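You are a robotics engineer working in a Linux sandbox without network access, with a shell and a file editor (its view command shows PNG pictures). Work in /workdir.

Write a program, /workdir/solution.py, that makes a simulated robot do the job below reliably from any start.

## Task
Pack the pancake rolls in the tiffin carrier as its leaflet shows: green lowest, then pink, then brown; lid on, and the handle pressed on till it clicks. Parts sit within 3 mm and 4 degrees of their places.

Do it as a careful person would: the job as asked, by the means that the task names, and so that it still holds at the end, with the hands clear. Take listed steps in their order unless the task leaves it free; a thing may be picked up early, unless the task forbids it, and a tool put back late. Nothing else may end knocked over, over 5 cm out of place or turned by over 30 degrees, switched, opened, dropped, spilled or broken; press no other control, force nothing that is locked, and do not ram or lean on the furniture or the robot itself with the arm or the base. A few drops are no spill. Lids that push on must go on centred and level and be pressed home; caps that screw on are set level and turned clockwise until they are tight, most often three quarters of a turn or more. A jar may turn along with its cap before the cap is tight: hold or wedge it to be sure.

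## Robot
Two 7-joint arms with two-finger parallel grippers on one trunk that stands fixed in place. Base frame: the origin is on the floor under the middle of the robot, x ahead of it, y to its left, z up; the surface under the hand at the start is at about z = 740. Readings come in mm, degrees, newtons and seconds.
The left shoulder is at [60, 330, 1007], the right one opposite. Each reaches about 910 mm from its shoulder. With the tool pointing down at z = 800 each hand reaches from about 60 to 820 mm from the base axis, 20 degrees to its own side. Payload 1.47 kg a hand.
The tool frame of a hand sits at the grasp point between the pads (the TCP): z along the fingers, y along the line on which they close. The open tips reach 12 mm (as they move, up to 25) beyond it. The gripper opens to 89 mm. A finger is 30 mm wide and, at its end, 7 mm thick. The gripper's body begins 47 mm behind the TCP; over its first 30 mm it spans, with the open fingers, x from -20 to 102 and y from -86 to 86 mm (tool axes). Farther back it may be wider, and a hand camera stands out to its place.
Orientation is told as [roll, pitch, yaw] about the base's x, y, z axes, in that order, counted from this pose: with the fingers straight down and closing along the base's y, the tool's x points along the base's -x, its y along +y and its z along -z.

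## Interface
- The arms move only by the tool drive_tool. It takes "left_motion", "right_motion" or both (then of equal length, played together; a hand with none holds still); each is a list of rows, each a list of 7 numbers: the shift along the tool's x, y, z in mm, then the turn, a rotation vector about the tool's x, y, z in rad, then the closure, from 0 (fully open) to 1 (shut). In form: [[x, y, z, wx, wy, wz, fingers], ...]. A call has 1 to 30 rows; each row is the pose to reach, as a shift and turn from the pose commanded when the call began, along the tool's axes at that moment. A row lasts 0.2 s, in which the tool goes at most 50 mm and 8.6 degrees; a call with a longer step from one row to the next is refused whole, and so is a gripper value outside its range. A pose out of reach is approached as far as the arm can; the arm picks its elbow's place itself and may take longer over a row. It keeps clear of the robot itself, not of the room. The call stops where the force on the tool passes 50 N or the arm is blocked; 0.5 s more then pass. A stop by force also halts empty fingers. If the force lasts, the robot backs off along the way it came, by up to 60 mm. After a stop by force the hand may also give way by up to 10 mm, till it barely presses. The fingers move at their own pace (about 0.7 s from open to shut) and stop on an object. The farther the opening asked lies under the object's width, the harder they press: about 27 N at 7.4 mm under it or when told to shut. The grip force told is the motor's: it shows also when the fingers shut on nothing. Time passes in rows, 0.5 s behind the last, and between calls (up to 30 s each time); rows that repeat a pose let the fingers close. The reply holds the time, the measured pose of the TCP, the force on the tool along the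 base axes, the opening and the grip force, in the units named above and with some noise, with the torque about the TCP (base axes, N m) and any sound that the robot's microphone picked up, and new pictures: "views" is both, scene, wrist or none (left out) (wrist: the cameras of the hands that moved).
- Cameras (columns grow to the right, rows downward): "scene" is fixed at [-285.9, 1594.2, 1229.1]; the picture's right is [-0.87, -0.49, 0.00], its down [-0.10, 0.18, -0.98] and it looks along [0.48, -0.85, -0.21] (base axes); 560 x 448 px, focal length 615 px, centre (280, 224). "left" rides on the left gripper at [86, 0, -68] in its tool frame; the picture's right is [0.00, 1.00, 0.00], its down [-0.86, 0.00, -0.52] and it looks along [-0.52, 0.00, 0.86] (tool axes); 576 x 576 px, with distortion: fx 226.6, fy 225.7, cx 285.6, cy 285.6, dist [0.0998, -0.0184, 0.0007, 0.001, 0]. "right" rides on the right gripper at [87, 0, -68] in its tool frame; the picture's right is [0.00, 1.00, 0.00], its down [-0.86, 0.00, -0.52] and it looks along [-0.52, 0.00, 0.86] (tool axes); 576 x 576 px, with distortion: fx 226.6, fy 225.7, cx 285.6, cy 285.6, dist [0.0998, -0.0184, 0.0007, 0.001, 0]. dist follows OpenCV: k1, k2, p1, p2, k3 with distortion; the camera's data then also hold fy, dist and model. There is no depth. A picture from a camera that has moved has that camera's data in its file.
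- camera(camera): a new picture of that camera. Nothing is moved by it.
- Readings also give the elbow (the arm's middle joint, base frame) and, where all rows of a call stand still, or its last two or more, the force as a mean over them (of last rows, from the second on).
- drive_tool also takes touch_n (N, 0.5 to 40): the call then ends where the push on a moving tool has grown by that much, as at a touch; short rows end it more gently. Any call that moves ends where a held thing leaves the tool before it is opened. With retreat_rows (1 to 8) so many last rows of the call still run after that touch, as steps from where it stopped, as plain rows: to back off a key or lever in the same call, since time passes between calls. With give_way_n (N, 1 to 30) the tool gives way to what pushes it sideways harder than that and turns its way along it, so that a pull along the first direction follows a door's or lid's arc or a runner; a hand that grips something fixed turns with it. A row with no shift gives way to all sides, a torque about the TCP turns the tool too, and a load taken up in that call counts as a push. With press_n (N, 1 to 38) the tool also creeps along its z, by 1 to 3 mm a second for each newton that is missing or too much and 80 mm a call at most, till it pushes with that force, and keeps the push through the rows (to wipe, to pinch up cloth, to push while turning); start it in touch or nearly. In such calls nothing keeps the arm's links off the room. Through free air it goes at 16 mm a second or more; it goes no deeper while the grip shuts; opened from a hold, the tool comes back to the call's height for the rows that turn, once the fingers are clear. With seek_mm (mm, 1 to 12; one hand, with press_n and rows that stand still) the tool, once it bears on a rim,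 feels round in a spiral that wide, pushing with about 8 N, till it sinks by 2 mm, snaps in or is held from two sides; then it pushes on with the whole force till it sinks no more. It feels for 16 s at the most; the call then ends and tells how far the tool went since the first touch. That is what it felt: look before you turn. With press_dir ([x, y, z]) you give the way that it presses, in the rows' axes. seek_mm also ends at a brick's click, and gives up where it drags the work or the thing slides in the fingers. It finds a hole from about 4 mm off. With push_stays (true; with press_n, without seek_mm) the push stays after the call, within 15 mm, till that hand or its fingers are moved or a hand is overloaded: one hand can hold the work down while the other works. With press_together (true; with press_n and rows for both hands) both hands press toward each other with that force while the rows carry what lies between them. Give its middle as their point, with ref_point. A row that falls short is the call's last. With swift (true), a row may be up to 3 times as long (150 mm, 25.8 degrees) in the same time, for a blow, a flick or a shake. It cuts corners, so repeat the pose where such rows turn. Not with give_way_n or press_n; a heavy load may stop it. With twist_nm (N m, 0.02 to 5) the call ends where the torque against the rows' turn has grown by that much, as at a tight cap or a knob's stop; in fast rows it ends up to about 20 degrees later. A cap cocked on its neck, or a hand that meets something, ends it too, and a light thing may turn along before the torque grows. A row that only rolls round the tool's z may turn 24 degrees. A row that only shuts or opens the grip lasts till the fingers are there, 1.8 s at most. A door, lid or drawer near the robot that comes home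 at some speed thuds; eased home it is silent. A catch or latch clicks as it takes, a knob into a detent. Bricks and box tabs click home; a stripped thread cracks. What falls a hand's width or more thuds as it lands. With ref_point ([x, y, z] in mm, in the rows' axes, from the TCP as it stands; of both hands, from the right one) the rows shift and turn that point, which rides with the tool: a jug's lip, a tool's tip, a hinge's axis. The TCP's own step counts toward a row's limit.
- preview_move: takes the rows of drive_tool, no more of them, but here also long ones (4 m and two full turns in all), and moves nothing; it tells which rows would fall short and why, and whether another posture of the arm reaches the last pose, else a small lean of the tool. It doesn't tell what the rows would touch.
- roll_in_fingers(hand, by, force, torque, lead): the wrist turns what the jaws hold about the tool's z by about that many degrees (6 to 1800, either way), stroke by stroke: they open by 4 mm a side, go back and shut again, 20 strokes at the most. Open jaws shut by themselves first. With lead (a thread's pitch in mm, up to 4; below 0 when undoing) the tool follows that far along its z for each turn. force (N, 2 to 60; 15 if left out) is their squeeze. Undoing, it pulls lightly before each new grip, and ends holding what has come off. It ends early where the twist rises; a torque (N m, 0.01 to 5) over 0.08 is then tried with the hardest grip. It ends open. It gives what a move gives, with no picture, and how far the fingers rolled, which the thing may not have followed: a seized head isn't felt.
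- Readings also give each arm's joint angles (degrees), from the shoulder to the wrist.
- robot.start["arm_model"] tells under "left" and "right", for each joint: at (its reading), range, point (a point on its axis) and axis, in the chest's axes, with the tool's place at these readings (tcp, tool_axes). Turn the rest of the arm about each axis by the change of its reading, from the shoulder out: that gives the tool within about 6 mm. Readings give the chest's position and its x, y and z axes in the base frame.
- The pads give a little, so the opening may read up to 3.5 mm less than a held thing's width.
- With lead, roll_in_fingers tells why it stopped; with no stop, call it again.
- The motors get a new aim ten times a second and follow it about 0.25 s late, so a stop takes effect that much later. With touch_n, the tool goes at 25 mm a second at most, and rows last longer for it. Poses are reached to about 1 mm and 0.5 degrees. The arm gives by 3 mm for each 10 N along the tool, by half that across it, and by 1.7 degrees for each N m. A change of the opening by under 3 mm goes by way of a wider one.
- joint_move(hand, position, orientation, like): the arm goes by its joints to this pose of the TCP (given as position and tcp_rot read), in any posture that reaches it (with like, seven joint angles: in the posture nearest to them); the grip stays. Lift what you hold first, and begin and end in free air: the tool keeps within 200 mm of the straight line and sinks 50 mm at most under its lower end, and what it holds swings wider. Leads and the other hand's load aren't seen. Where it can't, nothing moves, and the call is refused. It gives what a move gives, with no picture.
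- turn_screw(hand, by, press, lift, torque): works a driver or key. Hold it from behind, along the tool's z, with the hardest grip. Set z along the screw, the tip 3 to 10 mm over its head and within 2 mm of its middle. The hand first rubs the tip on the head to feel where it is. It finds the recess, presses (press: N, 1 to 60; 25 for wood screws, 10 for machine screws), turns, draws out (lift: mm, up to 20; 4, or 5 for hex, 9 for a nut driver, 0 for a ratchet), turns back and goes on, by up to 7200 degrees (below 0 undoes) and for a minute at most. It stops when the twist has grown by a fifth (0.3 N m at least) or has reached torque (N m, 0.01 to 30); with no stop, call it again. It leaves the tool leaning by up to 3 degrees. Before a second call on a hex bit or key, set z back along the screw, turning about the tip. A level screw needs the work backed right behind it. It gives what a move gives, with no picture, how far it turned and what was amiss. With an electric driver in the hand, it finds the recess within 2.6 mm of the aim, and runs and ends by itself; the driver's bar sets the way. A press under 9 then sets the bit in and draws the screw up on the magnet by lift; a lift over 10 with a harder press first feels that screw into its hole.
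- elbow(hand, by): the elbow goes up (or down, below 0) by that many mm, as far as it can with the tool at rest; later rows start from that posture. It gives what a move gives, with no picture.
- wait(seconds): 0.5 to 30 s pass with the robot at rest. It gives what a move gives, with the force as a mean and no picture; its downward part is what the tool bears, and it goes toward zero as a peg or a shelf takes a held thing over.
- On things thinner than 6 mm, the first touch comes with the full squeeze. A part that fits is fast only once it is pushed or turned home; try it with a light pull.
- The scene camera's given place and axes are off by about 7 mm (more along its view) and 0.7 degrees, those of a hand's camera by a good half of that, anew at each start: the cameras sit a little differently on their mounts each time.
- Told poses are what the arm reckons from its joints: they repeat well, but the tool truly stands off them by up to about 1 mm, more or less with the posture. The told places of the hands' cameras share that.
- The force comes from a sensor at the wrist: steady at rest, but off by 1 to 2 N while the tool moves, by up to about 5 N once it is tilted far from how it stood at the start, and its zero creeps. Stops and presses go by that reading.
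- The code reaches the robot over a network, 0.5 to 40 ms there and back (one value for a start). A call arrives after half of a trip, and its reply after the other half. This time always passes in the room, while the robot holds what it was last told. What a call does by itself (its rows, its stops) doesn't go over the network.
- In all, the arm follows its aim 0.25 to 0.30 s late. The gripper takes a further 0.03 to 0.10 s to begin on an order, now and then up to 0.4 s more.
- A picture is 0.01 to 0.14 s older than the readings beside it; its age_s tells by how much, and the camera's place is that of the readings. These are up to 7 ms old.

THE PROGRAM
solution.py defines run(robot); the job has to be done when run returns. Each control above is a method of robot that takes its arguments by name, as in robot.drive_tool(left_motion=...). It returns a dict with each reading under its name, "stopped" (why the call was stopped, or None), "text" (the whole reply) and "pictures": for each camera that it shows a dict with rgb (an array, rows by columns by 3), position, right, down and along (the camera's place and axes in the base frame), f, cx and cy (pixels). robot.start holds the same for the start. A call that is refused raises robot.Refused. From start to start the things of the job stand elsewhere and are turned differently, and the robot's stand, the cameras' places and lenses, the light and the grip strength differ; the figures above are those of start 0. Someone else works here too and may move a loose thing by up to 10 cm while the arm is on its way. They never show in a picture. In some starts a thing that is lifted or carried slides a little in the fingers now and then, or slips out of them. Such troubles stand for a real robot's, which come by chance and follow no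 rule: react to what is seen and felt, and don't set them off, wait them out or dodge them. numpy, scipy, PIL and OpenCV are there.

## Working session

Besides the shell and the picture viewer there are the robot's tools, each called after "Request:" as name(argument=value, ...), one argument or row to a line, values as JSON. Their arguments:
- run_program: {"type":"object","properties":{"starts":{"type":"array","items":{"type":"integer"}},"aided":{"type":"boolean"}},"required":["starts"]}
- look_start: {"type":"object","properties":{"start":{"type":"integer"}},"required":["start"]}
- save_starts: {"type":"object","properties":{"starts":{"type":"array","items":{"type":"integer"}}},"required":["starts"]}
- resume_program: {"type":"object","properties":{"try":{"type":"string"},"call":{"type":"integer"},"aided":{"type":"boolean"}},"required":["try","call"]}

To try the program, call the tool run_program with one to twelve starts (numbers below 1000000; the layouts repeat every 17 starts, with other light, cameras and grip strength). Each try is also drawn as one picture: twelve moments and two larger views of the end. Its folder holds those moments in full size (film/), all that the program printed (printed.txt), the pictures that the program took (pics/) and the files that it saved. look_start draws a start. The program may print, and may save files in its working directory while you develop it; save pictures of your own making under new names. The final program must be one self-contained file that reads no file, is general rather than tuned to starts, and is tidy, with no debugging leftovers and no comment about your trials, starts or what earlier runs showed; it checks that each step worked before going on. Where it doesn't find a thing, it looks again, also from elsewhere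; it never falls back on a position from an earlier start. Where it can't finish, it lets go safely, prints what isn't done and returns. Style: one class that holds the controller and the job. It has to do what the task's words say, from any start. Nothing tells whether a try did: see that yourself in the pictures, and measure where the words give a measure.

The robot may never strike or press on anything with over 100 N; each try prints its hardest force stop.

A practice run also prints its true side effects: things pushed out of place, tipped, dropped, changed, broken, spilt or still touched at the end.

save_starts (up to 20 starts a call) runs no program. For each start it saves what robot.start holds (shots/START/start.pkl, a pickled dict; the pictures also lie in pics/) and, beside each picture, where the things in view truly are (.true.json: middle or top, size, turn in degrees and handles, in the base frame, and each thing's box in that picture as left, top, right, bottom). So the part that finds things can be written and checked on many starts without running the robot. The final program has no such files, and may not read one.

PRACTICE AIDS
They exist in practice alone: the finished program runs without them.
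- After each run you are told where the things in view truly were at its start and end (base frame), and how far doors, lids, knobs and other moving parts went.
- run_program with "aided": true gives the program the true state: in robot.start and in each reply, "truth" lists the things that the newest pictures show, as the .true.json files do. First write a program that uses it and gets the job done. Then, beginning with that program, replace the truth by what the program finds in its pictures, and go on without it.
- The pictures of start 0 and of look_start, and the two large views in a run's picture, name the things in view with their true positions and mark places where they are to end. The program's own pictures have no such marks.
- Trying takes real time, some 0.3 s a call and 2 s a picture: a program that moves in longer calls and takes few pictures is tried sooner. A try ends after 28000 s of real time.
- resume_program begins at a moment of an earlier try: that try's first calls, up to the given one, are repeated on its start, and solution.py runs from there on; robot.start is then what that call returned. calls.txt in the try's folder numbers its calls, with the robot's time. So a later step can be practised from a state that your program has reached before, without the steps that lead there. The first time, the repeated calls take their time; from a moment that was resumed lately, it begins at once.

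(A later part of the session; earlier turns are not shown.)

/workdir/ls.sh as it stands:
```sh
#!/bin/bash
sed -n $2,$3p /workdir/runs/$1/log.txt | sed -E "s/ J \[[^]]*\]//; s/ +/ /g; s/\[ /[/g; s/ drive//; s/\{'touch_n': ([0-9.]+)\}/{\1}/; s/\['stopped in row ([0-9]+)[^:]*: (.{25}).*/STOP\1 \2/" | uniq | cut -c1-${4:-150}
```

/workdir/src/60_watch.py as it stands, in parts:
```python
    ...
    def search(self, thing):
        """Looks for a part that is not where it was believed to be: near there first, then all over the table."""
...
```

Request:
run_program(
  starts=[67,50,60,55,68,69,70,73,75,78,79,84],
  aided=true,
)

```text
start 67: the program ran to its end; ended at 828 s after 451 calls; force stops 0; side effects: rantang pink2 broken; picture: runs/047_start67/film.png
truly, at the start (base frame, mm): carrier frame middle [744.0, 51.0, 830.0], turned 178.0 degrees; enamel tin middle [582.0, 270.0, 766.0], turned -129.0 degrees; green pancake roll middle [504.0, 90.0, 752.0], turned 104.0 degrees; green pancake roll middle [563.0, 5.0, 752.0], turned -23.0 degrees; green pancake roll middle [671.0, -155.0, 756.0], turned -174.0 degrees; enamel tin middle [564.0, 449.0, 766.0], turned -129.0 degrees; pink pancake roll middle [568.0, -163.0, 756.0], turned -2.0 degrees; pink pancake roll middle [570.0, -291.0, 756.0], turned 91.0 degrees; pink pancake roll middle [700.0, -244.0, 756.0], turned -159.0 degrees; enamel tin middle [755.0, 287.0, 766.0], turned -129.0 degrees; brown pancake roll middle [710.0, -321.0, 756.0], turned -59.0 degrees; brown pancake roll middle [467.0, -161.0, 752.0], turned 102.0 degrees; brown pancake roll middle [585.0, -441.0, 752.0], turned -148.0 degrees; enamel lid middle [737.0, 466.0, 762.0], turned -84.0 degrees;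 carrier handle middle [778.0, -220.0, 778.0], turned -90.0 degrees; white parts tray middle [668.0, -220.0, 746.0], turned -90.0 degrees
truly, at the end (base frame, mm): carrier frame middle [744.0, 51.0, 830.0], turned 178.0 degrees; enamel tin middle [743.0, 52.0, 767.0], turned 178.0 degrees; enamel tin middle [744.0, 51.0, 812.0], turned 178.0 degrees; pink pancake roll middle [786.0, 50.0, 806.0], turned 88.0 degrees; pink pancake roll middle [570.0, -291.0, 756.0], turned 91.0 degrees; pink pancake roll middle [706.0, 53.0, 806.0], turned -93.0 degrees; enamel tin middle [755.0, 287.0, 766.0], turned -129.0 degrees; brown pancake roll middle [710.0, -321.0, 756.0], turned -59.0 degrees; brown pancake roll middle [467.0, -161.0, 752.0], turned 102.0 degrees; brown pancake roll middle [585.0, -441.0, 752.0], turned -148.0 degrees; enamel lid middle [737.0, 466.0, 762.0], turned -84.0 degrees; carrier handle middle [778.0, -220.0, 778.0], turned -90.0 degrees; red parts tray middle [659.0, 368.0, 746.0], turned -84.0 degrees
Once more: the hand was stopped on its way.
Not done: pink, tin, brown, lid, handle (no hand can take the pink).

start 50: the program ran to its end; ended at 1311 s after 694 calls; force stops 0; side effects: none; picture: runs/047_start50/film.png
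truly, at the start (base frame, mm): carrier frame middle [744.0, 51.0, 830.0], turned 179.0 degrees; enamel tin middle [581.0, 270.0, 766.0], turned -129.0 degrees; green pancake roll middle [504.0, 90.0, 752.0], turned 104.0 degrees; green pancake roll middle [563.0, 5.0, 752.0], turned -23.0 degrees; green pancake roll middle [671.0, -155.0, 756.0], turned -174.0 degrees; enamel tin middle [564.0, 449.0, 766.0], turned -129.0 degrees; pink pancake roll middle [568.0, -163.0, 756.0], turned -2.0 degrees; pink pancake roll middle [570.0, -291.0, 756.0], turned 91.0 degrees; pink pancake roll middle [700.0, -244.0, 756.0], turned -159.0 degrees; enamel tin middle [755.0, 287.0, 766.0], turned -129.0 degrees; brown pancake roll middle [710.0, -321.0, 756.0], turned -59.0 degrees; brown pancake roll middle [467.0, -161.0, 752.0], turned 102.0 degrees; brown pancake roll middle [585.0, -441.0, 752.0], turned -148.0 degrees; enamel lid middle [737.0, 466.0, 762.0], turned -84.0 degrees; carrier handle middle [778.0, -220.0, 778.0], turned -90.0 degrees; white parts tray middle [668.0, -220.0, 746.0], turned -90.0 degrees
truly, at the end (base frame, mm): carrier frame middle [743.0, 51.0, 830.0], turned 179.0 degrees; enamel tin middle [742.0, 51.0, 767.0], turned 179.0 degrees; enamel tin middle [742.0, 52.0, 812.0], turned 179.0 degrees; enamel tin middle [742.0, 51.0, 857.0], turned 179.0 degrees; enamel lid middle [742.0, 51.0, 891.0], turned -175.0 degrees; carrier handle middle [743.0, 51.0, 936.0], turned -2.0 degrees; red parts tray middle [659.0, 368.0, 746.0], turned -84.0 degrees
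Once more: something has been moved at the pink.
The carrier is packed.

start 60: the program ran to its end; ended at 879 s after 465 calls; force stops 0; side effects: none; picture: runs/047_start60/film.png
truly, at the start (base frame, mm): carrier frame middle [680.0, 54.0, 830.0], turned -19.0 degrees; enamel tin middle [543.0, 280.0, 766.0], turned -135.0 degrees; green pancake roll middle [505.0, -298.0, 756.0], turned -97.0 degrees; green pancake roll middle [382.0, -154.0, 752.0], turned 89.0 degrees; green pancake roll middle [645.0, -207.0, 756.0], turned 154.0 degrees; enamel tin middle [543.0, 460.0, 766.0], turned -135.0 degrees; pink pancake roll middle [518.0, -163.0, 756.0], turned -2.0 degrees; pink pancake roll middle [351.0, -252.0, 752.0], turned -120.0 degrees; pink pancake roll middle [579.0, -467.0, 752.0], turned 44.0 degrees; enamel tin middle [717.0, 280.0, 766.0], turned -135.0 degrees; brown pancake roll middle [423.0, -68.0, 752.0], turned -17.0 degrees; brown pancake roll middle [578.0, -320.0, 756.0], turned 111.0 degrees; brown pancake roll middle [697.0, -311.0, 756.0], turned -156.0 degrees; enamel lid middle [717.0, 460.0, 762.0], turned -90.0 degrees; carrier handle middle [730.0, -171.0, 778.0], turned -93.0 degrees; white parts tray middle [618.0, -220.0, 746.0], turned -90.0 degrees
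truly, at the end (base frame, mm): carrier frame middle [680.0, 54.0, 830.0], turned -19.0 degrees; enamel tin middle [680.0, 54.0, 767.0], turned 161.0 degrees; enamel tin middle [678.0, 55.0, 812.0], turned 161.0 degrees; enamel tin middle [680.0, 54.0, 857.0], turned 160.0 degrees; enamel lid middle [680.0, 54.0, 891.0], turned -154.0 degrees; carrier handle middle [680.0, 54.0, 936.0], turned -20.0 degrees; red parts tray middle [630.0, 370.0, 746.0], turned -90.0 degrees; white parts tray middle [618.0, -220.0, 746.0], turned -90.0 degrees
The carrier is packed.

start 55: the program ran to its end; ended at 1110 s after 625 calls; force stops 0; side effects: none; picture: runs/047_start55/film.png
truly, at the start (base frame, mm): carrier frame middle [655.0, 120.0, 830.0], turned -90.0 degrees; enamel tin middle [593.0, 331.0, 766.0], turned -135.0 degrees; green pancake roll middle [493.0, 91.0, 752.0], turned -89.0 degrees; green pancake roll middle [582.0, -213.0, 756.0], turned 63.0 degrees; green pancake roll middle [598.0, -91.0, 756.0], turned -40.0 degrees; enamel tin middle [593.0, 511.0, 766.0], turned -135.0 degrees; pink pancake roll middle [517.0, -404.0, 752.0], turned -176.0 degrees; pink pancake roll middle [568.0, -284.0, 756.0], turned 0.0 degrees; pink pancake roll middle [674.0, -234.0, 756.0], turned -42.0 degrees; enamel tin middle [767.0, 331.0, 766.0], turned -135.0 degrees; brown pancake roll middle [497.0, -102.0, 752.0], turned -94.0 degrees; brown pancake roll middle [769.0, 113.0, 752.0], turned 80.0 degrees; brown pancake roll middle [474.0, -246.0, 752.0], turned -13.0 degrees; enamel lid middle [767.0, 511.0, 762.0], turned -90.0 degrees; carrier handle middle [778.0, -170.0, 778.0], turned -90.0 degrees; white parts tray middle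 [668.0, -170.0, 746.0], turned -90.0 degrees
truly, at the end (base frame, mm): carrier frame middle [595.0, 131.0, 830.0], turned -91.0 degrees; enamel tin middle [596.0, 131.0, 767.0], turned 90.0 degrees; enamel tin middle [595.0, 130.0, 812.0], turned 89.0 degrees; enamel tin middle [595.0, 131.0, 857.0], turned 89.0 degrees; enamel lid middle [595.0, 131.0, 891.0], turned -90.0 degrees; carrier handle middle [595.0, 131.0, 936.0], turned -91.0 degrees
Once more: the carrier has been moved.
The carrier is packed.

start 68: the program ran to its end; ended at 1176 s after 675 calls; force stops 0; side effects: rantang green2 broken; picture: runs/047_start68/film.png
truly, at the start (base frame, mm): carrier frame middle [485.0, 60.0, 830.0], turned -86.0 degrees; enamel tin middle [543.0, 280.0, 766.0], turned -135.0 degrees; green pancake roll middle [745.0, 44.0, 752.0], turned 74.0 degrees; green pancake roll middle [579.0, -120.0, 756.0], turned 148.0 degrees; green pancake roll middle [325.0, -117.0, 752.0], turned 90.0 degrees; enamel tin middle [543.0, 460.0, 766.0], turned -135.0 degrees; pink pancake roll middle [518.0, -206.0, 756.0], turned -161.0 degrees; pink pancake roll middle [424.0, -350.0, 752.0], turned -21.0 degrees; pink pancake roll middle [651.0, -218.0, 756.0], turned -77.0 degrees; enamel tin middle [717.0, 280.0, 766.0], turned -135.0 degrees; brown pancake roll middle [687.0, -423.0, 752.0], turned 39.0 degrees; brown pancake roll middle [619.0, 88.0, 752.0], turned -96.0 degrees; brown pancake roll middle [587.0, -305.0, 756.0], turned -20.0 degrees; enamel lid middle [717.0, 460.0, 762.0], turned -90.0 degrees; carrier handle middle [728.0, -220.0, 778.0], turned -90.0 degrees; red parts tray middle [630.0, 370.0, 746.0], turned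 -90.0 degrees
truly, at the end (base frame, mm): carrier frame middle [485.0, 60.0, 830.0], turned -86.0 degrees; enamel tin middle [486.0, 60.0, 767.0], turned 94.0 degrees; enamel tin middle [486.0, 60.0, 812.0], turned 94.0 degrees; enamel tin middle [486.0, 60.0, 857.0], turned 94.0 degrees; enamel lid middle [486.0, 60.0, 891.0], turned -132.0 degrees; carrier handle middle [485.0, 60.0, 936.0], turned -86.0 degrees; red parts tray middle [630.0, 370.0, 746.0], turned -90.0 degrees; white parts tray middle [618.0, -220.0, 746.0], turned -90.0 degrees
The carrier is packed.

start 69: the program ran to its end; ended at 1060 s after 570 calls; force stops 0; side effects: none; picture: runs/047_start69/film.png
truly, at the start (base frame, mm): carrier frame middle [652.0, 112.0, 830.0], turned -96.0 degrees; enamel tin middle [593.0, 330.0, 766.0], turned -135.0 degrees; green pancake roll middle [494.0, 121.0, 752.0], turned -23.0 degrees; green pancake roll middle [559.0, -262.0, 756.0], turned -27.0 degrees; green pancake roll middle [776.0, 116.0, 752.0], turned 63.0 degrees; enamel tin middle [593.0, 510.0, 766.0], turned -135.0 degrees; pink pancake roll middle [628.0, -51.0, 756.0], turned 68.0 degrees; pink pancake roll middle [648.0, -153.0, 756.0], turned -108.0 degrees; pink pancake roll middle [765.0, -297.0, 756.0], turned 9.0 degrees; enamel tin middle [767.0, 330.0, 766.0], turned -135.0 degrees; brown pancake roll middle [411.0, -94.0, 752.0], turned 49.0 degrees; brown pancake roll middle [476.0, 35.0, 752.0], turned 137.0 degrees; brown pancake roll middle [404.0, -313.0, 752.0], turned 0.0 degrees; enamel lid middle [767.0, 510.0, 762.0], turned -90.0 degrees; carrier handle middle [719.0, -108.0, 778.0], turned -79.0 degrees; white parts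 tray middle [668.0, -170.0, 746.0], turned -90.0 degrees
truly, at the end (base frame, mm): carrier frame middle [652.0, 110.0, 830.0], turned -97.0 degrees; enamel tin middle [651.0, 108.0, 767.0], turned 82.0 degrees; green pancake roll middle [646.0, 63.0, 761.0], turned -8.0 degrees; green pancake roll middle [657.0, 150.0, 761.0], turned -8.0 degrees; green pancake roll middle [651.0, 103.0, 761.0], turned 172.0 degrees; enamel tin middle [593.0, 510.0, 766.0], turned -135.0 degrees; pink pancake roll middle [628.0, -51.0, 756.0], turned 68.0 degrees; pink pancake roll middle [648.0, -153.0, 756.0], turned -108.0 degrees; pink pancake roll middle [765.0, -297.0, 756.0], turned 9.0 degrees; enamel tin middle [767.0, 330.0, 766.0], turned -135.0 degrees; brown pancake roll middle [411.0, -94.0, 752.0], turned 49.0 degrees; brown pancake roll middle [476.0, 35.0, 752.0], turned 137.0 degrees; brown pancake roll middle [404.0, -313.0, 752.0], turned 0.0 degrees; enamel lid middle [767.0, 510.0, 762.0], turned -90.0 degrees; carrier handle middle [719.0, -108.0, 778.0], turned -79.0 degrees
Once more: the green has left the hand.
Once more: the green has left the hand.
Once more: the fingers met something beside the green.
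Not done: green, tin, pink, tin, brown, lid, handle (no hand can take the green).

start 70: the program ran to its end; ended at 1047 s after 570 calls; force stops 0; side effects: none; picture: runs/047_start70/film.png
truly, at the start (base frame, mm): carrier frame middle [587.0, 65.0, 830.0], turned 87.0 degrees; enamel tin middle [543.0, 280.0, 766.0], turned -135.0 degrees; green pancake roll middle [729.0, 53.0, 752.0], turned -135.0 degrees; green pancake roll middle [444.0, -393.0, 752.0], turned 90.0 degrees; green pancake roll middle [624.0, -235.0, 756.0], turned -86.0 degrees; enamel tin middle [543.0, 460.0, 766.0], turned -135.0 degrees; pink pancake roll middle [542.0, -181.0, 756.0], turned 126.0 degrees; pink pancake roll middle [396.0, -8.0, 752.0], turned 15.0 degrees; pink pancake roll middle [600.0, -458.0, 752.0], turned -84.0 degrees; enamel tin middle [717.0, 280.0, 766.0], turned -135.0 degrees; brown pancake roll middle [375.0, -230.0, 752.0], turned -177.0 degrees; brown pancake roll middle [444.0, 76.0, 752.0], turned 18.0 degrees; brown pancake roll middle [557.0, -273.0, 756.0], turned 52.0 degrees; enamel lid middle [717.0, 460.0, 762.0], turned -90.0 degrees; carrier handle middle [728.0, -220.0, 778.0], turned -90.0 degrees; white parts tray middle [618.0, -220.0, 746.0], turned -90.0 degrees
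truly, at the end (base frame, mm): carrier frame middle [587.0, 65.0, 830.0], turned 86.0 degrees; enamel tin middle [587.0, 65.0, 767.0], turned 86.0 degrees; enamel tin middle [588.0, 66.0, 812.0], turned 86.0 degrees; enamel tin middle [586.0, 65.0, 857.0], turned 86.0 degrees; enamel lid middle [586.0, 65.0, 891.0], turned -138.0 degrees; carrier handle middle [587.0, 65.0, 936.0], turned -93.0 degrees; red parts tray middle [630.0, 370.0, 746.0], turned -90.0 degrees; white parts tray middle [618.0, -220.0, 746.0], turned -90.0 degrees
Once more: something has been moved at the brown.
The carrier is packed.

start 73: the program ran to its end; ended at 1036 s after 548 calls; force stops 0; side effects: none; picture: runs/047_start73/film.png
truly, at the start (base frame, mm): carrier frame middle [638.0, 110.0, 830.0], turned -87.0 degrees; enamel tin middle [593.0, 330.0, 766.0], turned -135.0 degrees; green pancake roll middle [568.0, -56.0, 756.0], turned -3.0 degrees; green pancake roll middle [478.0, -198.0, 752.0], turned -38.0 degrees; green pancake roll middle [635.0, -356.0, 752.0], turned -5.0 degrees; enamel tin middle [593.0, 510.0, 766.0], turned -135.0 degrees; pink pancake roll middle [434.0, -5.0, 752.0], turned 86.0 degrees; pink pancake roll middle [568.0, -249.0, 756.0], turned -94.0 degrees; pink pancake roll middle [675.0, -198.0, 756.0], turned 2.0 degrees; enamel tin middle [767.0, 330.0, 766.0], turned -135.0 degrees; brown pancake roll middle [587.0, -126.0, 756.0], turned -99.0 degrees; brown pancake roll middle [784.0, 41.0, 752.0], turned -3.0 degrees; brown pancake roll middle [675.0, -255.0, 756.0], turned 3.0 degrees; enamel lid middle [767.0, 510.0, 762.0], turned -90.0 degrees; carrier handle middle [721.0, -97.0, 778.0], turned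 -145.0 degrees; white parts tray middle [668.0, -170.0, 746.0], turned -90.0 degrees
truly, at the end (base frame, mm): carrier frame middle [638.0, 110.0, 830.0], turned -87.0 degrees; enamel tin middle [638.0, 109.0, 767.0], turned -87.0 degrees; enamel tin middle [638.0, 111.0, 812.0], turned 94.0 degrees; enamel tin middle [639.0, 111.0, 857.0], turned -87.0 degrees; enamel lid middle [639.0, 111.0, 891.0], turned -87.0 degrees; carrier handle middle [638.0, 110.0, 936.0], turned -87.0 degrees
The carrier is packed.

start 75: the program ran to its end; ended at 1066 s after 568 calls; force stops 0; side effects: none; picture: runs/047_start75/film.png
truly, at the start (base frame, mm): carrier frame middle [656.0, 108.0, 830.0], turned -89.0 degrees; enamel tin middle [593.0, 330.0, 766.0], turned -135.0 degrees; green pancake roll middle [509.0, 108.0, 752.0], turned -101.0 degrees; green pancake roll middle [578.0, -394.0, 752.0], turned -95.0 degrees; green pancake roll middle [624.0, -128.0, 756.0], turned -122.0 degrees; enamel tin middle [593.0, 510.0, 766.0], turned -135.0 degrees; pink pancake roll middle [801.0, -226.0, 756.0], turned 96.0 degrees; pink pancake roll middle [365.0, -110.0, 752.0], turned 125.0 degrees; pink pancake roll middle [675.0, -198.0, 756.0], turned 2.0 degrees; enamel tin middle [767.0, 330.0, 766.0], turned -135.0 degrees; brown pancake roll middle [421.0, -8.0, 752.0], turned -70.0 degrees; brown pancake roll middle [607.0, -35.0, 756.0], turned -12.0 degrees; brown pancake roll middle [728.0, -288.0, 756.0], turned 152.0 degrees; enamel lid middle [767.0, 510.0, 762.0], turned -90.0 degrees; carrier handle middle [785.0, -77.0, 776.0], turned -76.0 degrees; white parts tray middle [668.0, -170.0, 746.0], turned -90.0 degrees
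truly, at the end (base frame, mm): carrier frame middle [655.0, 108.0, 830.0], turned -89.0 degrees; enamel tin middle [655.0, 106.0, 767.0], turned 93.0 degrees; enamel tin middle [655.0, 108.0, 812.0], turned 92.0 degrees; enamel tin middle [655.0, 107.0, 857.0], turned -89.0 degrees; enamel lid middle [656.0, 107.0, 891.0], turned -88.0 degrees; carrier handle middle [655.0, 108.0, 936.0], turned -89.0 degrees
Once more: the fingers missed the pink.
The carrier is packed.

start 78: the program ran to its end; ended at 1500 s after 819 calls; force stops 0; side effects: none; picture: runs/047_start78/film.png
truly, at the start (base frame, mm): carrier frame middle [723.0, 63.0, 830.0], turned 94.0 degrees; enamel tin middle [593.0, 280.0, 766.0], turned -135.0 degrees; green pancake roll middle [568.0, -106.0, 756.0], turned -3.0 degrees; green pancake roll middle [562.0, -292.0, 756.0], turned 132.0 degrees; green pancake roll middle [675.0, -191.0, 756.0], turned 1.0 degrees; enamel tin middle [593.0, 460.0, 766.0], turned -135.0 degrees; pink pancake roll middle [495.0, 68.0, 752.0], turned -85.0 degrees; pink pancake roll middle [457.0, -214.0, 752.0], turned 84.0 degrees; pink pancake roll middle [676.0, -287.0, 756.0], turned -139.0 degrees; enamel tin middle [767.0, 280.0, 766.0], turned -135.0 degrees; brown pancake roll middle [568.0, -220.0, 756.0], turned -1.0 degrees; brown pancake roll middle [765.0, -153.0, 756.0], turned 50.0 degrees; brown pancake roll middle [585.0, -357.0, 756.0], turned 3.0 degrees; enamel lid middle [767.0, 460.0, 762.0], turned -90.0 degrees; carrier handle middle [763.0, -336.0, 776.0], turned -103.0 degrees; white parts tray middle [668.0, -220.0, 746.0], turned -90.0 degrees
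truly, at the end (base frame, mm): carrier frame middle [720.0, 62.0, 830.0], turned 91.0 degrees; enamel tin middle [718.0, 62.0, 767.0], turned 91.0 degrees; enamel tin middle [719.0, 62.0, 812.0], turned 91.0 degrees; enamel tin middle [720.0, 62.0, 857.0], turned -89.0 degrees; enamel lid middle [720.0, 63.0, 891.0], turned -133.0 degrees; carrier handle middle [720.0, 62.0, 936.0], turned -89.0 degrees
Once more: the fingers missed the green.
The carrier is packed.

start 79: the program ran to its end; ended at 1066 s after 604 calls; force stops 0; side effects: none; picture: runs/047_start79/film.png
truly, at the start (base frame, mm): carrier frame middle [608.0, 70.0, 830.0], turned -90.0 degrees; enamel tin middle [543.0, 280.0, 766.0], turned -135.0 degrees; green pancake roll middle [497.0, -138.0, 756.0], turned 51.0 degrees; green pancake roll middle [710.0, -319.0, 756.0], turned -74.0 degrees; green pancake roll middle [641.0, -182.0, 756.0], turned 147.0 degrees; enamel tin middle [543.0, 460.0, 766.0], turned -135.0 degrees; pink pancake roll middle [401.0, 26.0, 752.0], turned -163.0 degrees; pink pancake roll middle [554.0, -312.0, 756.0], turned 35.0 degrees; pink pancake roll middle [625.0, -248.0, 756.0], turned 2.0 degrees; enamel tin middle [717.0, 280.0, 766.0], turned -135.0 degrees; brown pancake roll middle [385.0, -231.0, 752.0], turned 116.0 degrees; brown pancake roll middle [739.0, 119.0, 752.0], turned -22.0 degrees; brown pancake roll middle [584.0, -45.0, 752.0], turned 0.0 degrees; enamel lid middle [717.0, 460.0, 762.0], turned -90.0 degrees; carrier handle middle [745.0, -62.0, 776.0], turned -107.0 degrees; white parts tray middle [618.0, -220.0, 746.0], turned -90.0 degrees
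truly, at the end (base frame, mm): carrier frame middle [608.0, 70.0, 830.0], turned -90.0 degrees; enamel tin middle [608.0, 69.0, 767.0], turned 90.0 degrees; enamel tin middle [609.0, 71.0, 812.0], turned 90.0 degrees; enamel tin middle [609.0, 70.0, 857.0], turned 90.0 degrees; enamel lid middle [609.0, 69.0, 891.0], turned -88.0 degrees; carrier handle middle [608.0, 70.0, 936.0], turned -90.0 degrees; red parts tray middle [630.0, 370.0, 746.0], turned -90.0 degrees; white parts tray middle [618.0, -220.0, 746.0], turned -90.0 degrees; red checked napkin middle [555.0, 636.0, 763.0], its own corners [[554.0, 731.0, 741.0], [655.0, 673.0, 741.0], [584.0, 586.0, 744.0], [464.0, 652.0, 741.0]], 19% lying open
Once more: the brown has left the hand.
The carrier is packed.

start 84: the program ran to its end; ended at 1205 s after 650 calls; force stops 0; side effects: none; picture: runs/047_start84/film.png
truly, at the start (base frame, mm): carrier frame middle [744.0, 51.0, 830.0], turned 178.0 degrees; enamel tin middle [582.0, 270.0, 766.0], turned -129.0 degrees; green pancake roll middle [504.0, 90.0, 752.0], turned 104.0 degrees; green pancake roll middle [563.0, 5.0, 752.0], turned -23.0 degrees; green pancake roll middle [671.0, -155.0, 756.0], turned -174.0 degrees; enamel tin middle [564.0, 449.0, 766.0], turned -129.0 degrees; pink pancake roll middle [568.0, -163.0, 756.0], turned -2.0 degrees; pink pancake roll middle [570.0, -291.0, 756.0], turned 91.0 degrees; pink pancake roll middle [700.0, -244.0, 756.0], turned -159.0 degrees; enamel tin middle [755.0, 287.0, 766.0], turned -129.0 degrees; brown pancake roll middle [710.0, -321.0, 756.0], turned -59.0 degrees; brown pancake roll middle [467.0, -161.0, 752.0], turned 102.0 degrees; brown pancake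 roll middle [585.0, -441.0, 752.0], turned -148.0 degrees; enamel lid middle [737.0, 466.0, 762.0], turned -84.0 degrees; carrier handle middle [778.0, -220.0, 778.0], turned -90.0 degrees; white parts tray middle [668.0, -220.0, 746.0], turned -90.0 degrees
truly, at the end (base frame, mm): carrier frame middle [742.0, 50.0, 830.0], turned 179.0 degrees; enamel tin middle [742.0, 50.0, 767.0], turned 179.0 degrees; enamel tin middle [742.0, 51.0, 812.0], turned 179.0 degrees; enamel tin middle [743.0, 51.0, 857.0], turned 180.0 degrees; enamel lid middle [742.0, 50.0, 891.0], turned -174.0 degrees; carrier handle middle [742.0, 50.0, 936.0], turned -1.0 degrees; red parts tray middle [659.0, 368.0, 746.0], turned -84.0 degrees
Once more: the tin has left the hand.
The carrier is packed.
```

```bash
cd /workdir && export OMP_NUM_THREADS=1; python3 fin2.py '047*'; for r in runs/047*; do echo $r centre $(grep -c "> centre_top" $r/log.txt) ease $(grep -c "> ease_roll" $r/log.txt); done; grep -n "^> \(ease_roll\|centre_top\|pick_up\|lay_roll\|move_aside\)\|^!!" runs/047_start67/log.txt | tail -22 | cut -c1-90 | tr '\n' ';'
```

```text
047_start50 tins+lid/frame [1.  1.4 1.  1. ] /below [1. 1. 0.] rolls/frame [2.8 1.3 2. ] /tin [2.2 1.6 1.4] 9 
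047_start55 tins+lid/frame [1. 1. 0. 0.] /below [1.4 1.  0. ] rolls/frame [2.2 1.6 1.7] /tin [2.1 1.3 1.7] 9 
047_start60 tins+lid/frame [0.  2.2 0.  0. ] /below [2.2 2.2 0. ] rolls/frame [1.7 2.7 1. ] /tin [1.7 2.2 1. ] 9 
047_start67 tins+lid/frame [1.4 0.  nan nan] /below [1.4 nan nan] rolls/frame [ 2.  4. nan] /tin [1.4 4.  nan] 5 
047_start68 tins+lid/frame [1. 1. 1. 1.] /below [0. 0. 0.] rolls/frame [1.  2.  1.3] /tin [1.4 1.  1. ] 9 
047_start69 tins+lid/frame [2.2 nan nan nan] /below [nan nan nan] rolls/frame [7.1 nan nan] /tin [ 5. nan nan] 3 
047_start70 tins+lid/frame [0.  1.4 1.  1. ] /below [1.4 2.2 0. ] rolls/frame [1.4 1.4 0.9] /tin [1.4 2.1 1.3] 9 
047_start73 tins+lid/frame [1.  1.  1.4 1.4] /below [2. 1. 0.] rolls/frame [2.  1.4 2.6] /tin [1.  1.  1.2] 9 
047_start75 tins+lid/frame [2.  0.  1.  1.4] /below [2. 1. 1.] rolls/frame [2.4 1.6 2.2] /tin [1.3 1.6 1.4] 9 
047_start78 tins+lid/frame [2. 1. 0. 1.] /below [1. 1. 1.] rolls/frame [3.2 1.6 1.6] /tin [1.4 1.6 1.6] 9 
047_start79 tins+lid/frame [1.  1.4 1.  1.4] /below [2.2 1.  1. ] rolls/frame [1.4 2.  2.2] /tin [2.2 1.4 1.4] 9 
047_start84 tins+lid/frame [0.  1.  1.4 0. ] /below [1.  1.  1.4] rolls/frame [1.3 1.7 1.2] /tin [1.3 2.7 1.7] 9 
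runs/047_start50 centre 5 ease 9
runs/047_start55 centre 6 ease 2
runs/047_start60 centre 0 ease 0
runs/047_start67 centre 1 ease 8
runs/047_start68 centre 3 ease 5
runs/047_start69 centre 5 ease 9
runs/047_start70 centre 3 ease 4
runs/047_start73 centre 6 ease 0
runs/047_start75 centre 6 ease 1
runs/047_start78 centre 8 ease 10
runs/047_start79 centre 0 ease 2
runs/047_start84 centre 9 ease 5
255:> pick_up green left   [496.3  91.1 773.7 -75.9 -15.   25. ];276:> lay_roll 1 ;283:!! locate_carrier RuntimeError('the hand was stopped on its way');284:> lay_roll 1 ;323:> ease_roll green 1 ;354:> centre_top ;378:> pick_up green left   [559.1   5.  773.7 -22.4  -7.   10. ];387:> lay_roll 0 ;429:> ease_roll green 1 ;464:> ease_roll green 0 ;495:> ease_roll green 1 ;537:> pick_up tin left   [507.7 488.8 789.9  50.6  -0.1  19.1];591:> pick_up pink right   [ 694.5 -248.9  775.5   20.7   -7.    37. ];615:> lay_roll -1 ;653:> pick_up pink right   [ 565.8 -154.9  778.2   -1.5   18.    25. ];665:> lay_roll 1 ;704:> ease_roll pink -1 ;748:> ease_roll pink -1 ;785:> ease_roll pink -1 ;821:> ease_roll pink -1 ;857:> move_aside pink ;859:!! move_aside LookupError('no hand can take the pink');
```

```bash
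cd /workdir && cat > hf.py <<'E'
"""calls with high force / stops, with the step that they belong to"""
import re,sys,numpy as np
for run in sys.argv[2:]:
    step=''
    for i,l in enumerate(open(f'runs/{run}/log.txt'),1):
        if re.match(r'> (ease_roll|centre_top|pick_up|lay_roll|thread_tin|set_lid|press_handle|stroke|put_aside)',l): step=l[2:20].strip()
        m=re.search(r'#(\d+) .* F \[([^]]*)\] w ([\d.]+) ([\d.]+)',l)
        if m:
            F=np.array(m[2].split(),float); w,g=float(m[3]),float(m[4])
            if (np.linalg.norm(F)>float(sys.argv[1]) and 'handle' not in step) or (21<w<30 and 3.2<g<12 and 'lid' not in step) : print(run,i,'#'+m[1],step,F,w,g,'STOP' if 'stopped' in l else '')
E
python3 hf.py 4.5 047_start67 047_start68
```

```text
(no output)
```

```bash
cd /workdir && ./ls.sh 047_start67 596 790 125 | grep -v "elbow\|fit frame" | sed -E 's/LOOK frame.*767\|[-0-9,]*\)/LOOK/' | cut -c1-120
```

```text
 #294 t558 r 4 [663.2 -267.2 962.8] [-8.5 36.9 -164.7] F [0.2 -0.9 -0.9] w 35.6 0.0 
 #295 t565 r 7 {3} [662.3 -266.9 822.2] [-8.8 36.9 -164.6] F [0.5 -0.7 -1. ] w 35.6 0.1 
 #296 LOOK ti(0
 fit pink [296] sup 0.96 [699.9 -244.2 756.7] -159.6 moved 0.8 0.3 err [-0.1 -0.2 0.7] yaw -0.6 tilt 0.0/0
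 #297 t568 r 13 {3} [694.2 -249.6 775.1] [-8.7 36.5 -164.8] F [0.3 -0.7 -0.9] w 35.6 0.0 
 #298 t570 r 10 [693.7 -249.1 775.4] [-8.7 36.6 -164.8] F [0.5 -0.7 -1. ] w 24.4 0.0 STOP8 the held thing left the t
 #299 t573 r 10 [693.7 -249.1 775.4] [-8.7 36.6 -164.8] F [0.5 -0.8 -0.9] w 24.4 0.0 
 #300 t574 r 1 [693.7 -249.1 775.4] [-8.7 36.6 -164.8] F [0.5 -0.6 -1. ] w 24.4 0.1 
 #301 t574 r 1 [693.7 -249.1 775.6] [-8.7 36.6 -164.8] F [0.4 -0.8 -0.9] w 24.4 0.1 
 #302 t575 r 1 [693.7 -249.2 775.6] [-8.7 36.6 -164.8] F [0.6 -0.7 -0.9] w 24.4 0.0 
 #303 t577 r 5 [693.7 -249.2 775.6] [-8.7 36.6 -164.8] F [0.5 -0.7 -0.9] w 35.6 0.1 
 #304 t580 r 10 [693.7 -249.2 775.6] [-8.7 36.6 -164.8] F [0.6 -0.6 -0.9] w 23.7 0.1 
 #305 t580 r 1 [693.7 -249.2 775.6] [-8.7 36.6 -164.8] F [0.5 -0.6 -0.8] w 23.7 0.0 
 #306 t581 r 1 [693.7 -249.2 775.6] [-8.7 36.6 -164.8] F [0.6 -0.7 -1. ] w 23.7 0.0 
 #307 t582 r 1 [693.7 -249.2 775.6] [-8.7 36.6 -164.8] F [0.5 -0.6 -0.9] w 23.7 0.0 
 #308 t584 r 5 [693.7 -249.2 775.6] [-8.7 36.6 -164.8] F [0.5 -0.7 -1. ] w 35.6 0.0 
 #309 t586 r 10 [693.7 -249.2 775.7] [-8.7 36.6 -164.8] F [0.6 -0.6 -0.9] w 22.9 1.1 
 #310 t588 r 6 [693.7 -249.1 824.8] [-8.7 36.6 -164.8] F [0.5 -0.5 -1.6] w 22.9 0.9 
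> lay_roll -1 
 #311 LOOK ti(0
> check_load 
 fit pink [311] sup 0.55 [699.8 -244.3 805.7] -159.6 moved 0.1 0.0 err [-0.2 -0.3 0.7] yaw -0.6 tilt 0.1/2
> locate_carrier 
 #312 t592 r 14 [639.6 -35.4 972. ] [-8.7 36.8 -97.5] F [0.8 -1.2 -1. ] w 22.9 0.5 
 #313 LOOK ti(0
 fit tin [313] sup 0.83 [744.3 51.5 790.4] -2.2 moved 1.0 0.2 err [0.3 -0.5 0.9] yaw -0.2 tilt 0.1/0
 drift [-0.6 0.6 49.6]
 #314 t594 r 5 [681.5 24.7 1002.6] [-8.7 36.6 -97.6] F [0.7 -1.3 -0.8] w 22.9 0.9 
 #315 t600 r 7 {3} [716.4 45.2 876.1] [-8.6 36.6 -97.5] F [0.7 -1.5 -1. ] w 22.9 0.4 
 #316 LOOK ti(0
> check_load 
 #317 t600 r 1 [716.4 45.1 875.8] [-8.6 36.6 -97.6] F [0.6 -1.3 -0.9] w 22.9 0.7 
 #318 t601 r 1 [716.5 45.1 875.9] [-8.6 36.6 -97.6] F [0.6 -1.3 -0.9] w 22.9 0.4 
 #319 t602 r 1 [716.4 45.1 875.8] [-8.6 36.6 -97.6] F [0.7 -1.3 -0.8] w 22.9 1.0 
 fit pink [316] sup 0.59 [714.4 52.7 856.6] -92.4 moved 0.2 0.0 err [0.4 -0.3 -0.4] yaw -0.4 tilt 0.1/2
 fit pink [316] sup 0.61 [714.4 52.6 856.7] -92.4 moved 0.1 0.0 err [0.4 -0.4 -0.3] yaw -0.4 tilt 0.1/2
 fit tin [316, 313] sup 0.83 [744.4 51.6 790.3] -2.2 moved 0.1 0.2 err [0.3 -0.5 0.8] yaw -0.2 tilt 0.2/0
 drift [-0.3 0.7 49.6]
 #320 t606 r 13 {2} [706. 45.8 832.9] [-8.6 36.6 -97.1] F [0.7 -1.3 -0.9] w 22.9 1.4 
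> let_go 
 #321 t608 r 5 [706.2 45.6 833.1] [-8.8 36.8 -97.2] F [0.7 -1.3 -0.5] w 28.9 0.1 
 #322 t610 r 5 [709.3 21.1 865. ] [-8.8 36.8 -97.2] F [0.7 -1.3 -0.6] w 28.9 0.0 
> locate_carrier 
 #323 t612 r 8 [703.3 -4.2 968.5] [-0.1 19.9 -100.8] F [0.6 -0.8 -0.2] w 28.9 0.0 
 #324 LOOK pi(3
 fit tin [324] sup 0.80 [743.6 52. 790. ] -2.2 moved 0.9 0.0 err [-0.4 1. 0.5] yaw -0.2 tilt 0.0/0
 drift [-0.5 0.6 49.7]
> add_rolls pink 
 fit pink [324] sup 0.68 [703.7 54.7 806.3] -92.1 moved 2.0 0.1 err [-1.3 0.7 0.3] yaw -0.1 tilt 0.0/1
 misfit pink 0.80 [-39.9 1.2 16.3]
 misfit pink 0.78 [-39.9 1.2 16.3]
> pick_up pink right [565.8 -154.9 778.2 -1.5 18. 25. ]
 #326 t618 r 11 [576.1 -108.8 966. ] [15.3 23.1 -158. ] F [0.5 0. -0.5] w 35.6 0.0 
 #328 t620 r 4 [541. -137.8 965.7] [19.8 23.7 -173.2] F [0.2 0.3 -0.4] w 35.6 0.0 
 #330 t628 r 7 {3} [541. -137.2 830.2] [19.8 23.7 -173.1] F [-0.2 0.2 -0.4] w 35.6 0.1 
 #331 LOOK pi(3
 fit pink [331] sup 0.85 [567.8 -162.3 756.3] 178.1 moved 0.5 0.5 err [-0.2 0.7 0.3] yaw 0.1 tilt 0.0/0
 #332 t631 r 14 {3} [565.1 -154.3 778. ] [19.7 23.7 -173.6] F [0. 0.2 -0.4] w 35.6 0.0 
 #333 t634 r 10 [565.1 -154.1 778.3] [19.7 23.7 -174.1] F [0.1 0.2 0. ] w 24.7 1.8 
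 #334 t636 r 6 [565. -155.8 827.1] [19.7 23.7 -173.7] F [0. 0.4 -0.9] w 24.7 2.7 
> lay_roll 1 
 #335 LOOK pi(3
> check_load 
 fit pink [335] sup 0.60 [567.9 -163. 804.5] 178.1 moved 0.8 0.0 err [-0.1 0. -0.5] yaw -0.9 tilt 0.0/2
 fit pink [335] sup 0.62 [567.9 -163. 804.7] 178.1 moved 0.7 0.0 err [-0.1 -0. -0.3] yaw -0.9 tilt 0.0/2
> locate_carrier 
 #336 t639 r 10 [668.9 -106.4 971.5] [19.8 23.8 -128.8] F [0.6 0.1 -1.1] w 24.7 1.9 
 #338 t642 r 7 [771.8 -57.7 973.3] [19.1 23.6 -84.1] F [0.8 -0.8 -1.2] w 24.7 2.4 
 #339 LOOK pi(3
 fit tin [339] sup 0.75 [743.8 51.8 790.1] -2.3 moved 0.2 0.1 err [-0.2 0.8 0.6] yaw -0.3 tilt 0.1/0
 drift [-0.1 0.2 49.7]
 #340 t644 r 5 [766.6 47.7 967.9] [20.2 23.6 -84. ] F [0.5 -0.7 -1. ] w 24.7 1.6 
 #341 t648 r 5 {3} [766.5 47.4 878.2] [19.7 24. -84.2] F [0.4 -0.6 -0.8] w 24.7 2.1 
 #342 LOOK pi(3
> check_load 
 fit pink [342] sup 0.78 [773.8 50.8 855.8] -92.4 moved 0.5 0.0 err [-0.2 -0.2 -0.2] yaw -0.4 tilt 0.3/2
 fit tin [342, 339] sup 0.77 [743.6 51.8 789.9] -2.3 moved 0.2 0.1 err [-0.4 0.8 0.4] yaw -0.3 tilt 0.1/0
 drift [0. 0.2 49.7]
 #343 t652 r 13 {2} [776.9 47.1 836. ] [19.5 23.3 -84.2] F [0.5 -0.6 -1.2] w 24.7 2.0 
> let_go 
 #344 t654 r 5 [776.9 47.1 836. ] [19.5 23.3 -84.2] F [0.5 -0.7 -0.6] w 28.9 0.0 
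 #345 t656 r 5 [765.2 30.6 870.5] [19.6 23.3 -84.2] F [0.3 -0.7 -0.6] w 28.9 0.1 
> locate_carrier 
 #346 t658 r 6 [771.6 -29.8 973.2] [19.6 23.7 -84.1] F [0.2 -0.4 -0.5] w 28.9 0.1 
 #347 LOOK pi(-
 fit tin [347] sup 0.74 [743.6 51.9 790.2] -2.3 moved 0.3 0.1 err [-0.4 0.9 0.7] yaw -0.3 tilt 0.0/0
 drift [0.1 0.5 49.7]
> add_rolls pink 
 fit pink [347] sup 0.96 [785.9 50.3 806. ] -91.7 moved 0.3 0.6 err [-0.1 0.3 0. ] yaw 0.3 tilt 0.0/0
 misfit pink 0.15 [42.3 0.1 15.8]
 fit pink [347] sup 0.58 [705.4 54.8 806.3] -94.1 moved 1.7 2.0 err [0.4 0.8 0.3] yaw -2.1 tilt 0.0/1
 fit pink [347] sup 0.56 [703.5 54.5 806.3] -91.9 moved 0.3 0.2 err [-1.5 0.5 0.3] yaw 0.1 tilt 0.0/1
 misfit pink 1.33 [-38.3 1.4 16.1]
 misfit pink 0.22 [42.3 0.1 15.8]
 misfit pink 1.42 [-38.3 1.4 16.1]
> ease_roll pink -1 
 #348 t661 r 6 [609.9 -152.9 1000.4] [11.8 15.4 -121.8] F [0. 0.3 -0.4] w 28.9 0.0 
 #350 t665 r 11 [339.5 -359.6 1047.1] [-0.3 -0.1 179.8] F [0.1 -0.2 0.5] w 28.9 0.0 
 #351 t667 l 7 [495.5 253.6 1011.1] [3.1 13.1 142. ] F [-0.1 0.1 0.3] w 22.1 0.1 
 #353 t669 l 2 [540.3 222.4 1002. ] [4.1 16.4 131.1] F [0. 0.4 0. ] w 22.1 0.0 
 #355 t673 l 9 [719.7 101.7 962.2] [8. 30.7 90.1] F [-0.1 -0.2 0.1] w 22.1 0.1 
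 #357 t677 l 3 {3} [719.2 100.2 893.9] [8.1 30.7 90.1] F [-0.1 0.6 0.3] w 22.1 0.0 
 #358 t678 l 1 {3} [719.8 100.9 895.1] [8.1 30.7 90.2] F [0.1 0.1 0.3] w 22.1 0.0 
 #359 LOOK pi(-
 #360 t683 l 22 {2.5} [710.2 70.1 843.4] [8.1 30.7 90.1] F [0.4 0.1 0.2] w 22.1 0.1 
 #361 t684 l 3 [710.2 70.2 843.4] [8.1 30.7 90.1] F [0.2 0.1 0.2] w 22.1 0.0 
 #362 t685 l 3 [710.2 70.2 843.4] [8.1 30.7 90.1] F [0.2 0. 0.3] w 22.1 0.0 
 #363 t686 l 3 [710.3 70.3 841.3] [8.1 30.6 90.1] F [-0.6 0.4 0.8] w 22.1 0.2 
 #364 t688 l 3 [710.3 70.3 841.2] [8.1 30.7 90.1] F [-0.5 0.4 0.7] w 22.1 0.3 
 #365 t689 l 3 [710.3 70.3 841.3] [8.1 30.6 90.1] F [-0.6 0.4 0.6] w 22.1 0.3 
 #366 t690 l 3 [710.1 69.5 840.7] [8.6 31. 90.4] F [0. -0.3 0.9] w 22.1 0.2 
 #367 t691 l 3 [710.3 69.5 839.6] [8.1 30.6 90.2] F [-0.2 -0.3 0.2] w 22.1 0.0 
 #368 t692 l 3 [710.3 70.8 839.9] [8.1 30.7 90.2] F [0.2 0. 0. ] w 22.1 0.1 
 #369 t693 l 3 [710. 69.6 838.1] [7.9 30.8 89.7] F [-0.3 -0.1 0.6] w 22.1 0.1 
 #370 t694 l 3 [710.7 70.5 838.3] [7.8 30.8 89.7] F [0.1 0. 0.9] w 22.1 0.1 
 #371 t696 l 3 [710.1 70.8 837. ] [8.2 30.5 90.4] F [-0.2 -0.3 1.4] w 22.1 0.5 
 #372 t698 l 3 [709.8 69.7 836.3] [7.9 30.8 89.8] F [-0.4 0.1 0.8] w 22.4 0.4 
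 #373 t699 l 3 [710.7 70.3 836.5] [8.3 30.4 90.5] F [-0.2 0.2 0.4] w 22.1 0.1 
 #374 t700 l 3 [710.2 70.8 836. ] [8.3 31.1 90. ] F [0.1 0.4 1.1] w 22.1 0.7 
 #375 t701 l 3 [710.2 69.1 835. ] [7.9 30.8 89.8] F [-0.6 -0.1 1.9] w 22.4 0.9 
 #376 t702 l 5 [710.3 69.2 834.5] [7.9 30.8 89.8] F [-0.3 0.2 0.9] w 22.4 0.1 
 #377 t705 l 9 [719. 100.6 894.5] [8. 30.6 90.2] F [-0.2 -0.4 0.7] w 22.1 0.0 
> locate_carrier 
 #378 t707 l 8 [726.3 107.2 968.4] [0.2 20. 108.1] F [0.1 0.2 0.1] w 22.1 0.1 
 #379 LOOK pi(-
 fit tin [379] sup 0.74 [742.9 51.2 790.2] -2.3 moved 0.9 0.1 err [-1.1 0.2 0.7] yaw -0.3 tilt 0.0/0
 drift [0.4 0.6 49.7]
> add_rolls pink 
 fit pink [379] sup 0.91 [785. 49.2 806.2] -91.8 moved 1.4 0.2 err [-1. -0.8 0.2] yaw 0.2 tilt 0.0/0
 misfit pink 0.12 [42.1 -0.3 16. ]
 fit pink [379] sup 0.75 [704.1 54.5 806.2] -92.9 moved 1.3 1.2 err [-0.9 -0.5 0.2] yaw 0.1 tilt 0.0/1
 misfit pink 1.17 [-38.9 1.7 16. ]
 misfit pink 0.21 [42.1 -0.3 16. ]
 misfit pink 1.40 [-38.9 1.7 16. ]
> ease_roll pink -1 
 #381 t712 l 5 [679.5 105.4 962.3] [7.7 24.6 90.5] F [0.1 -0.2 0.2] w 22.1 0.1 
 #382 t715 l 5 {3} [716.7 91.3 897. ] [7.6 24.9 90.4] F [0.1 0.4 0.6] w 22.1 0.1 
 #383 LOOK pi(-
 #384 t720 l 21 {2.5} [708.9 67. 843.9] [7.8 24.9 90.4] F [0.1 0.3 0.4] w 22.1 0.0 
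 #385 t721 l 3 [708.9 67.1 843.9] [7.8 24.9 90.4] F [-0.1 0.3 0.4] w 22.1 0.1 
 #386 t722 l 3 [708.9 67.2 843.8] [7.8 24.9 90.4] F [-0.2 0.4 0.4] w 22.1 0.1 
 #387 t724 l 3 [709.2 67. 842.1] [7.8 24.9 90.4] F [-0.4 0.3 0.2] w 22.1 0.0 
 #388 t725 l 3 [709.2 67. 842.3] [7.8 24.9 90.4] F [-0.2 0.4 0.3] w 22.1 0.2 
 #389 t726 l 3 [709.3 67. 842.3] [7.8 24.9 90.4] F [-0.3 0.3 0.3] w 22.1 0.0 
 #390 t727 l 3 [707.6 67.3 840.1] [7.8 24.9 90.4] F [-0.2 0.4 0.1] w 22.1 0.0 
 #391 t728 l 3 [709.1 67. 840. ] [7.8 24.9 90.4] F [0.3 0.3 0.2] w 22.1 0.1 
 #392 t729 l 3 [709.1 67. 840.1] [7.8 24.9 90.4] F [-0.1 0.4 0. ] w 22.1 0.0 
 #393 t730 l 3 [709.1 67.1 839. ] [7.8 24.9 90.4] F [0. 0.3 0.4] w 22.1 0.0 
 #394 t732 l 3 [709.1 67.1 839.1] [7.8 24.9 90.4] F [0. 0.4 0.1] w 22.1 0.0 
 #395 t733 l 3 [708.3 66.4 837.3] [7.8 24.9 90.4] F [0.2 0.1 0.9] w 22.1 0.0 
 #396 t734 l 3 [709.1 67. 837.3] [7.8 24.9 90.4] F [0. 0.3 0.1] w 22.1 0.2 
 #397 t735 l 3 [709.1 67. 837.3] [7.8 24.9 90.4] F [0. 0.3 0.1] w 22.1 0.3 
 #398 t736 l 3 [708.9 67.1 835.8] [7.8 24.9 90.4] F [0. 0.2 1.4] w 22.1 0.6 
 #399 t737 l 3 [708.8 67.1 835.5] [7.8 24.9 90.4] F [-0.1 0.2 0.9] w 22.1 0.1 
 #400 t739 l 5 [708.9 67.1 835.5] [7.8 24.9 90.4] F [-0.2 0.1 -0.1] w 25.2 0.1 
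 #401 t741 l 9 [717.1 92.3 897.7] [7.8 24.9 90.5] F [0.3 0.3 0.1] w 25.2 0.1 
> locate_carrier 
 #402 t743 l 8 [725.2 104.3 968. ] [-0.2 19.8 107.6] F [-0.1 0.4 -0.1] w 25.2 0.0 
 #403 LOOK pi(-
 fit tin [403] sup 0.74 [742.9 51.2 790.4] -2.3 moved 0.2 0.0 err [-1.1 0.2 0.9] yaw -0.3 tilt 0.0/0
 drift [0.3 0.6 49.7]
> add_rolls pink 
 fit pink [403] sup 0.93 [785. 49.2 806.3] -91.7 moved 0.2 0.1 err [-1. -0.8 0.3] yaw 0.3 tilt 0.0/0
 misfit pink 0.15 [42.1 -0.3 15.9]
 fit pink [403] sup 0.60 [703. 54.1 806.2] -93.0 moved 1.2 0.1 err [-2. 0.1 0.2] yaw 0.0 tilt 0.0/1
 misfit pink 0.80 [-40. 1.3 15.8]
 misfit pink 0.19 [42.1 -0.3 15.9]
 misfit pink 1.01 [-40. 1.3 15.8]
> ease_roll pink -1 
 #404 t747 l 5 [678.4 105.5 962.4] [7.6 25. 90. ] F [0. 0.2 0.5] w 22.1 0.1 
 #405 t750 l 5 {3} [715.7 92.5 896.9] [7.9 24.7 90.2] F [-0.2 0. 0.1] w 22.1 0.1 
 #406 LOOK pi(-
 #407 t755 l 21 {2.5} [709. 65.8 843.9] [7.9 24.7 90.2] F [0. 0.1 0.5] w 22.1 0.1 
 #408 t756 l 3 [709. 66. 844.] [7.9 24.7 90.2] F [0.2 0.1 0.3] w 22.1 0.1 
```

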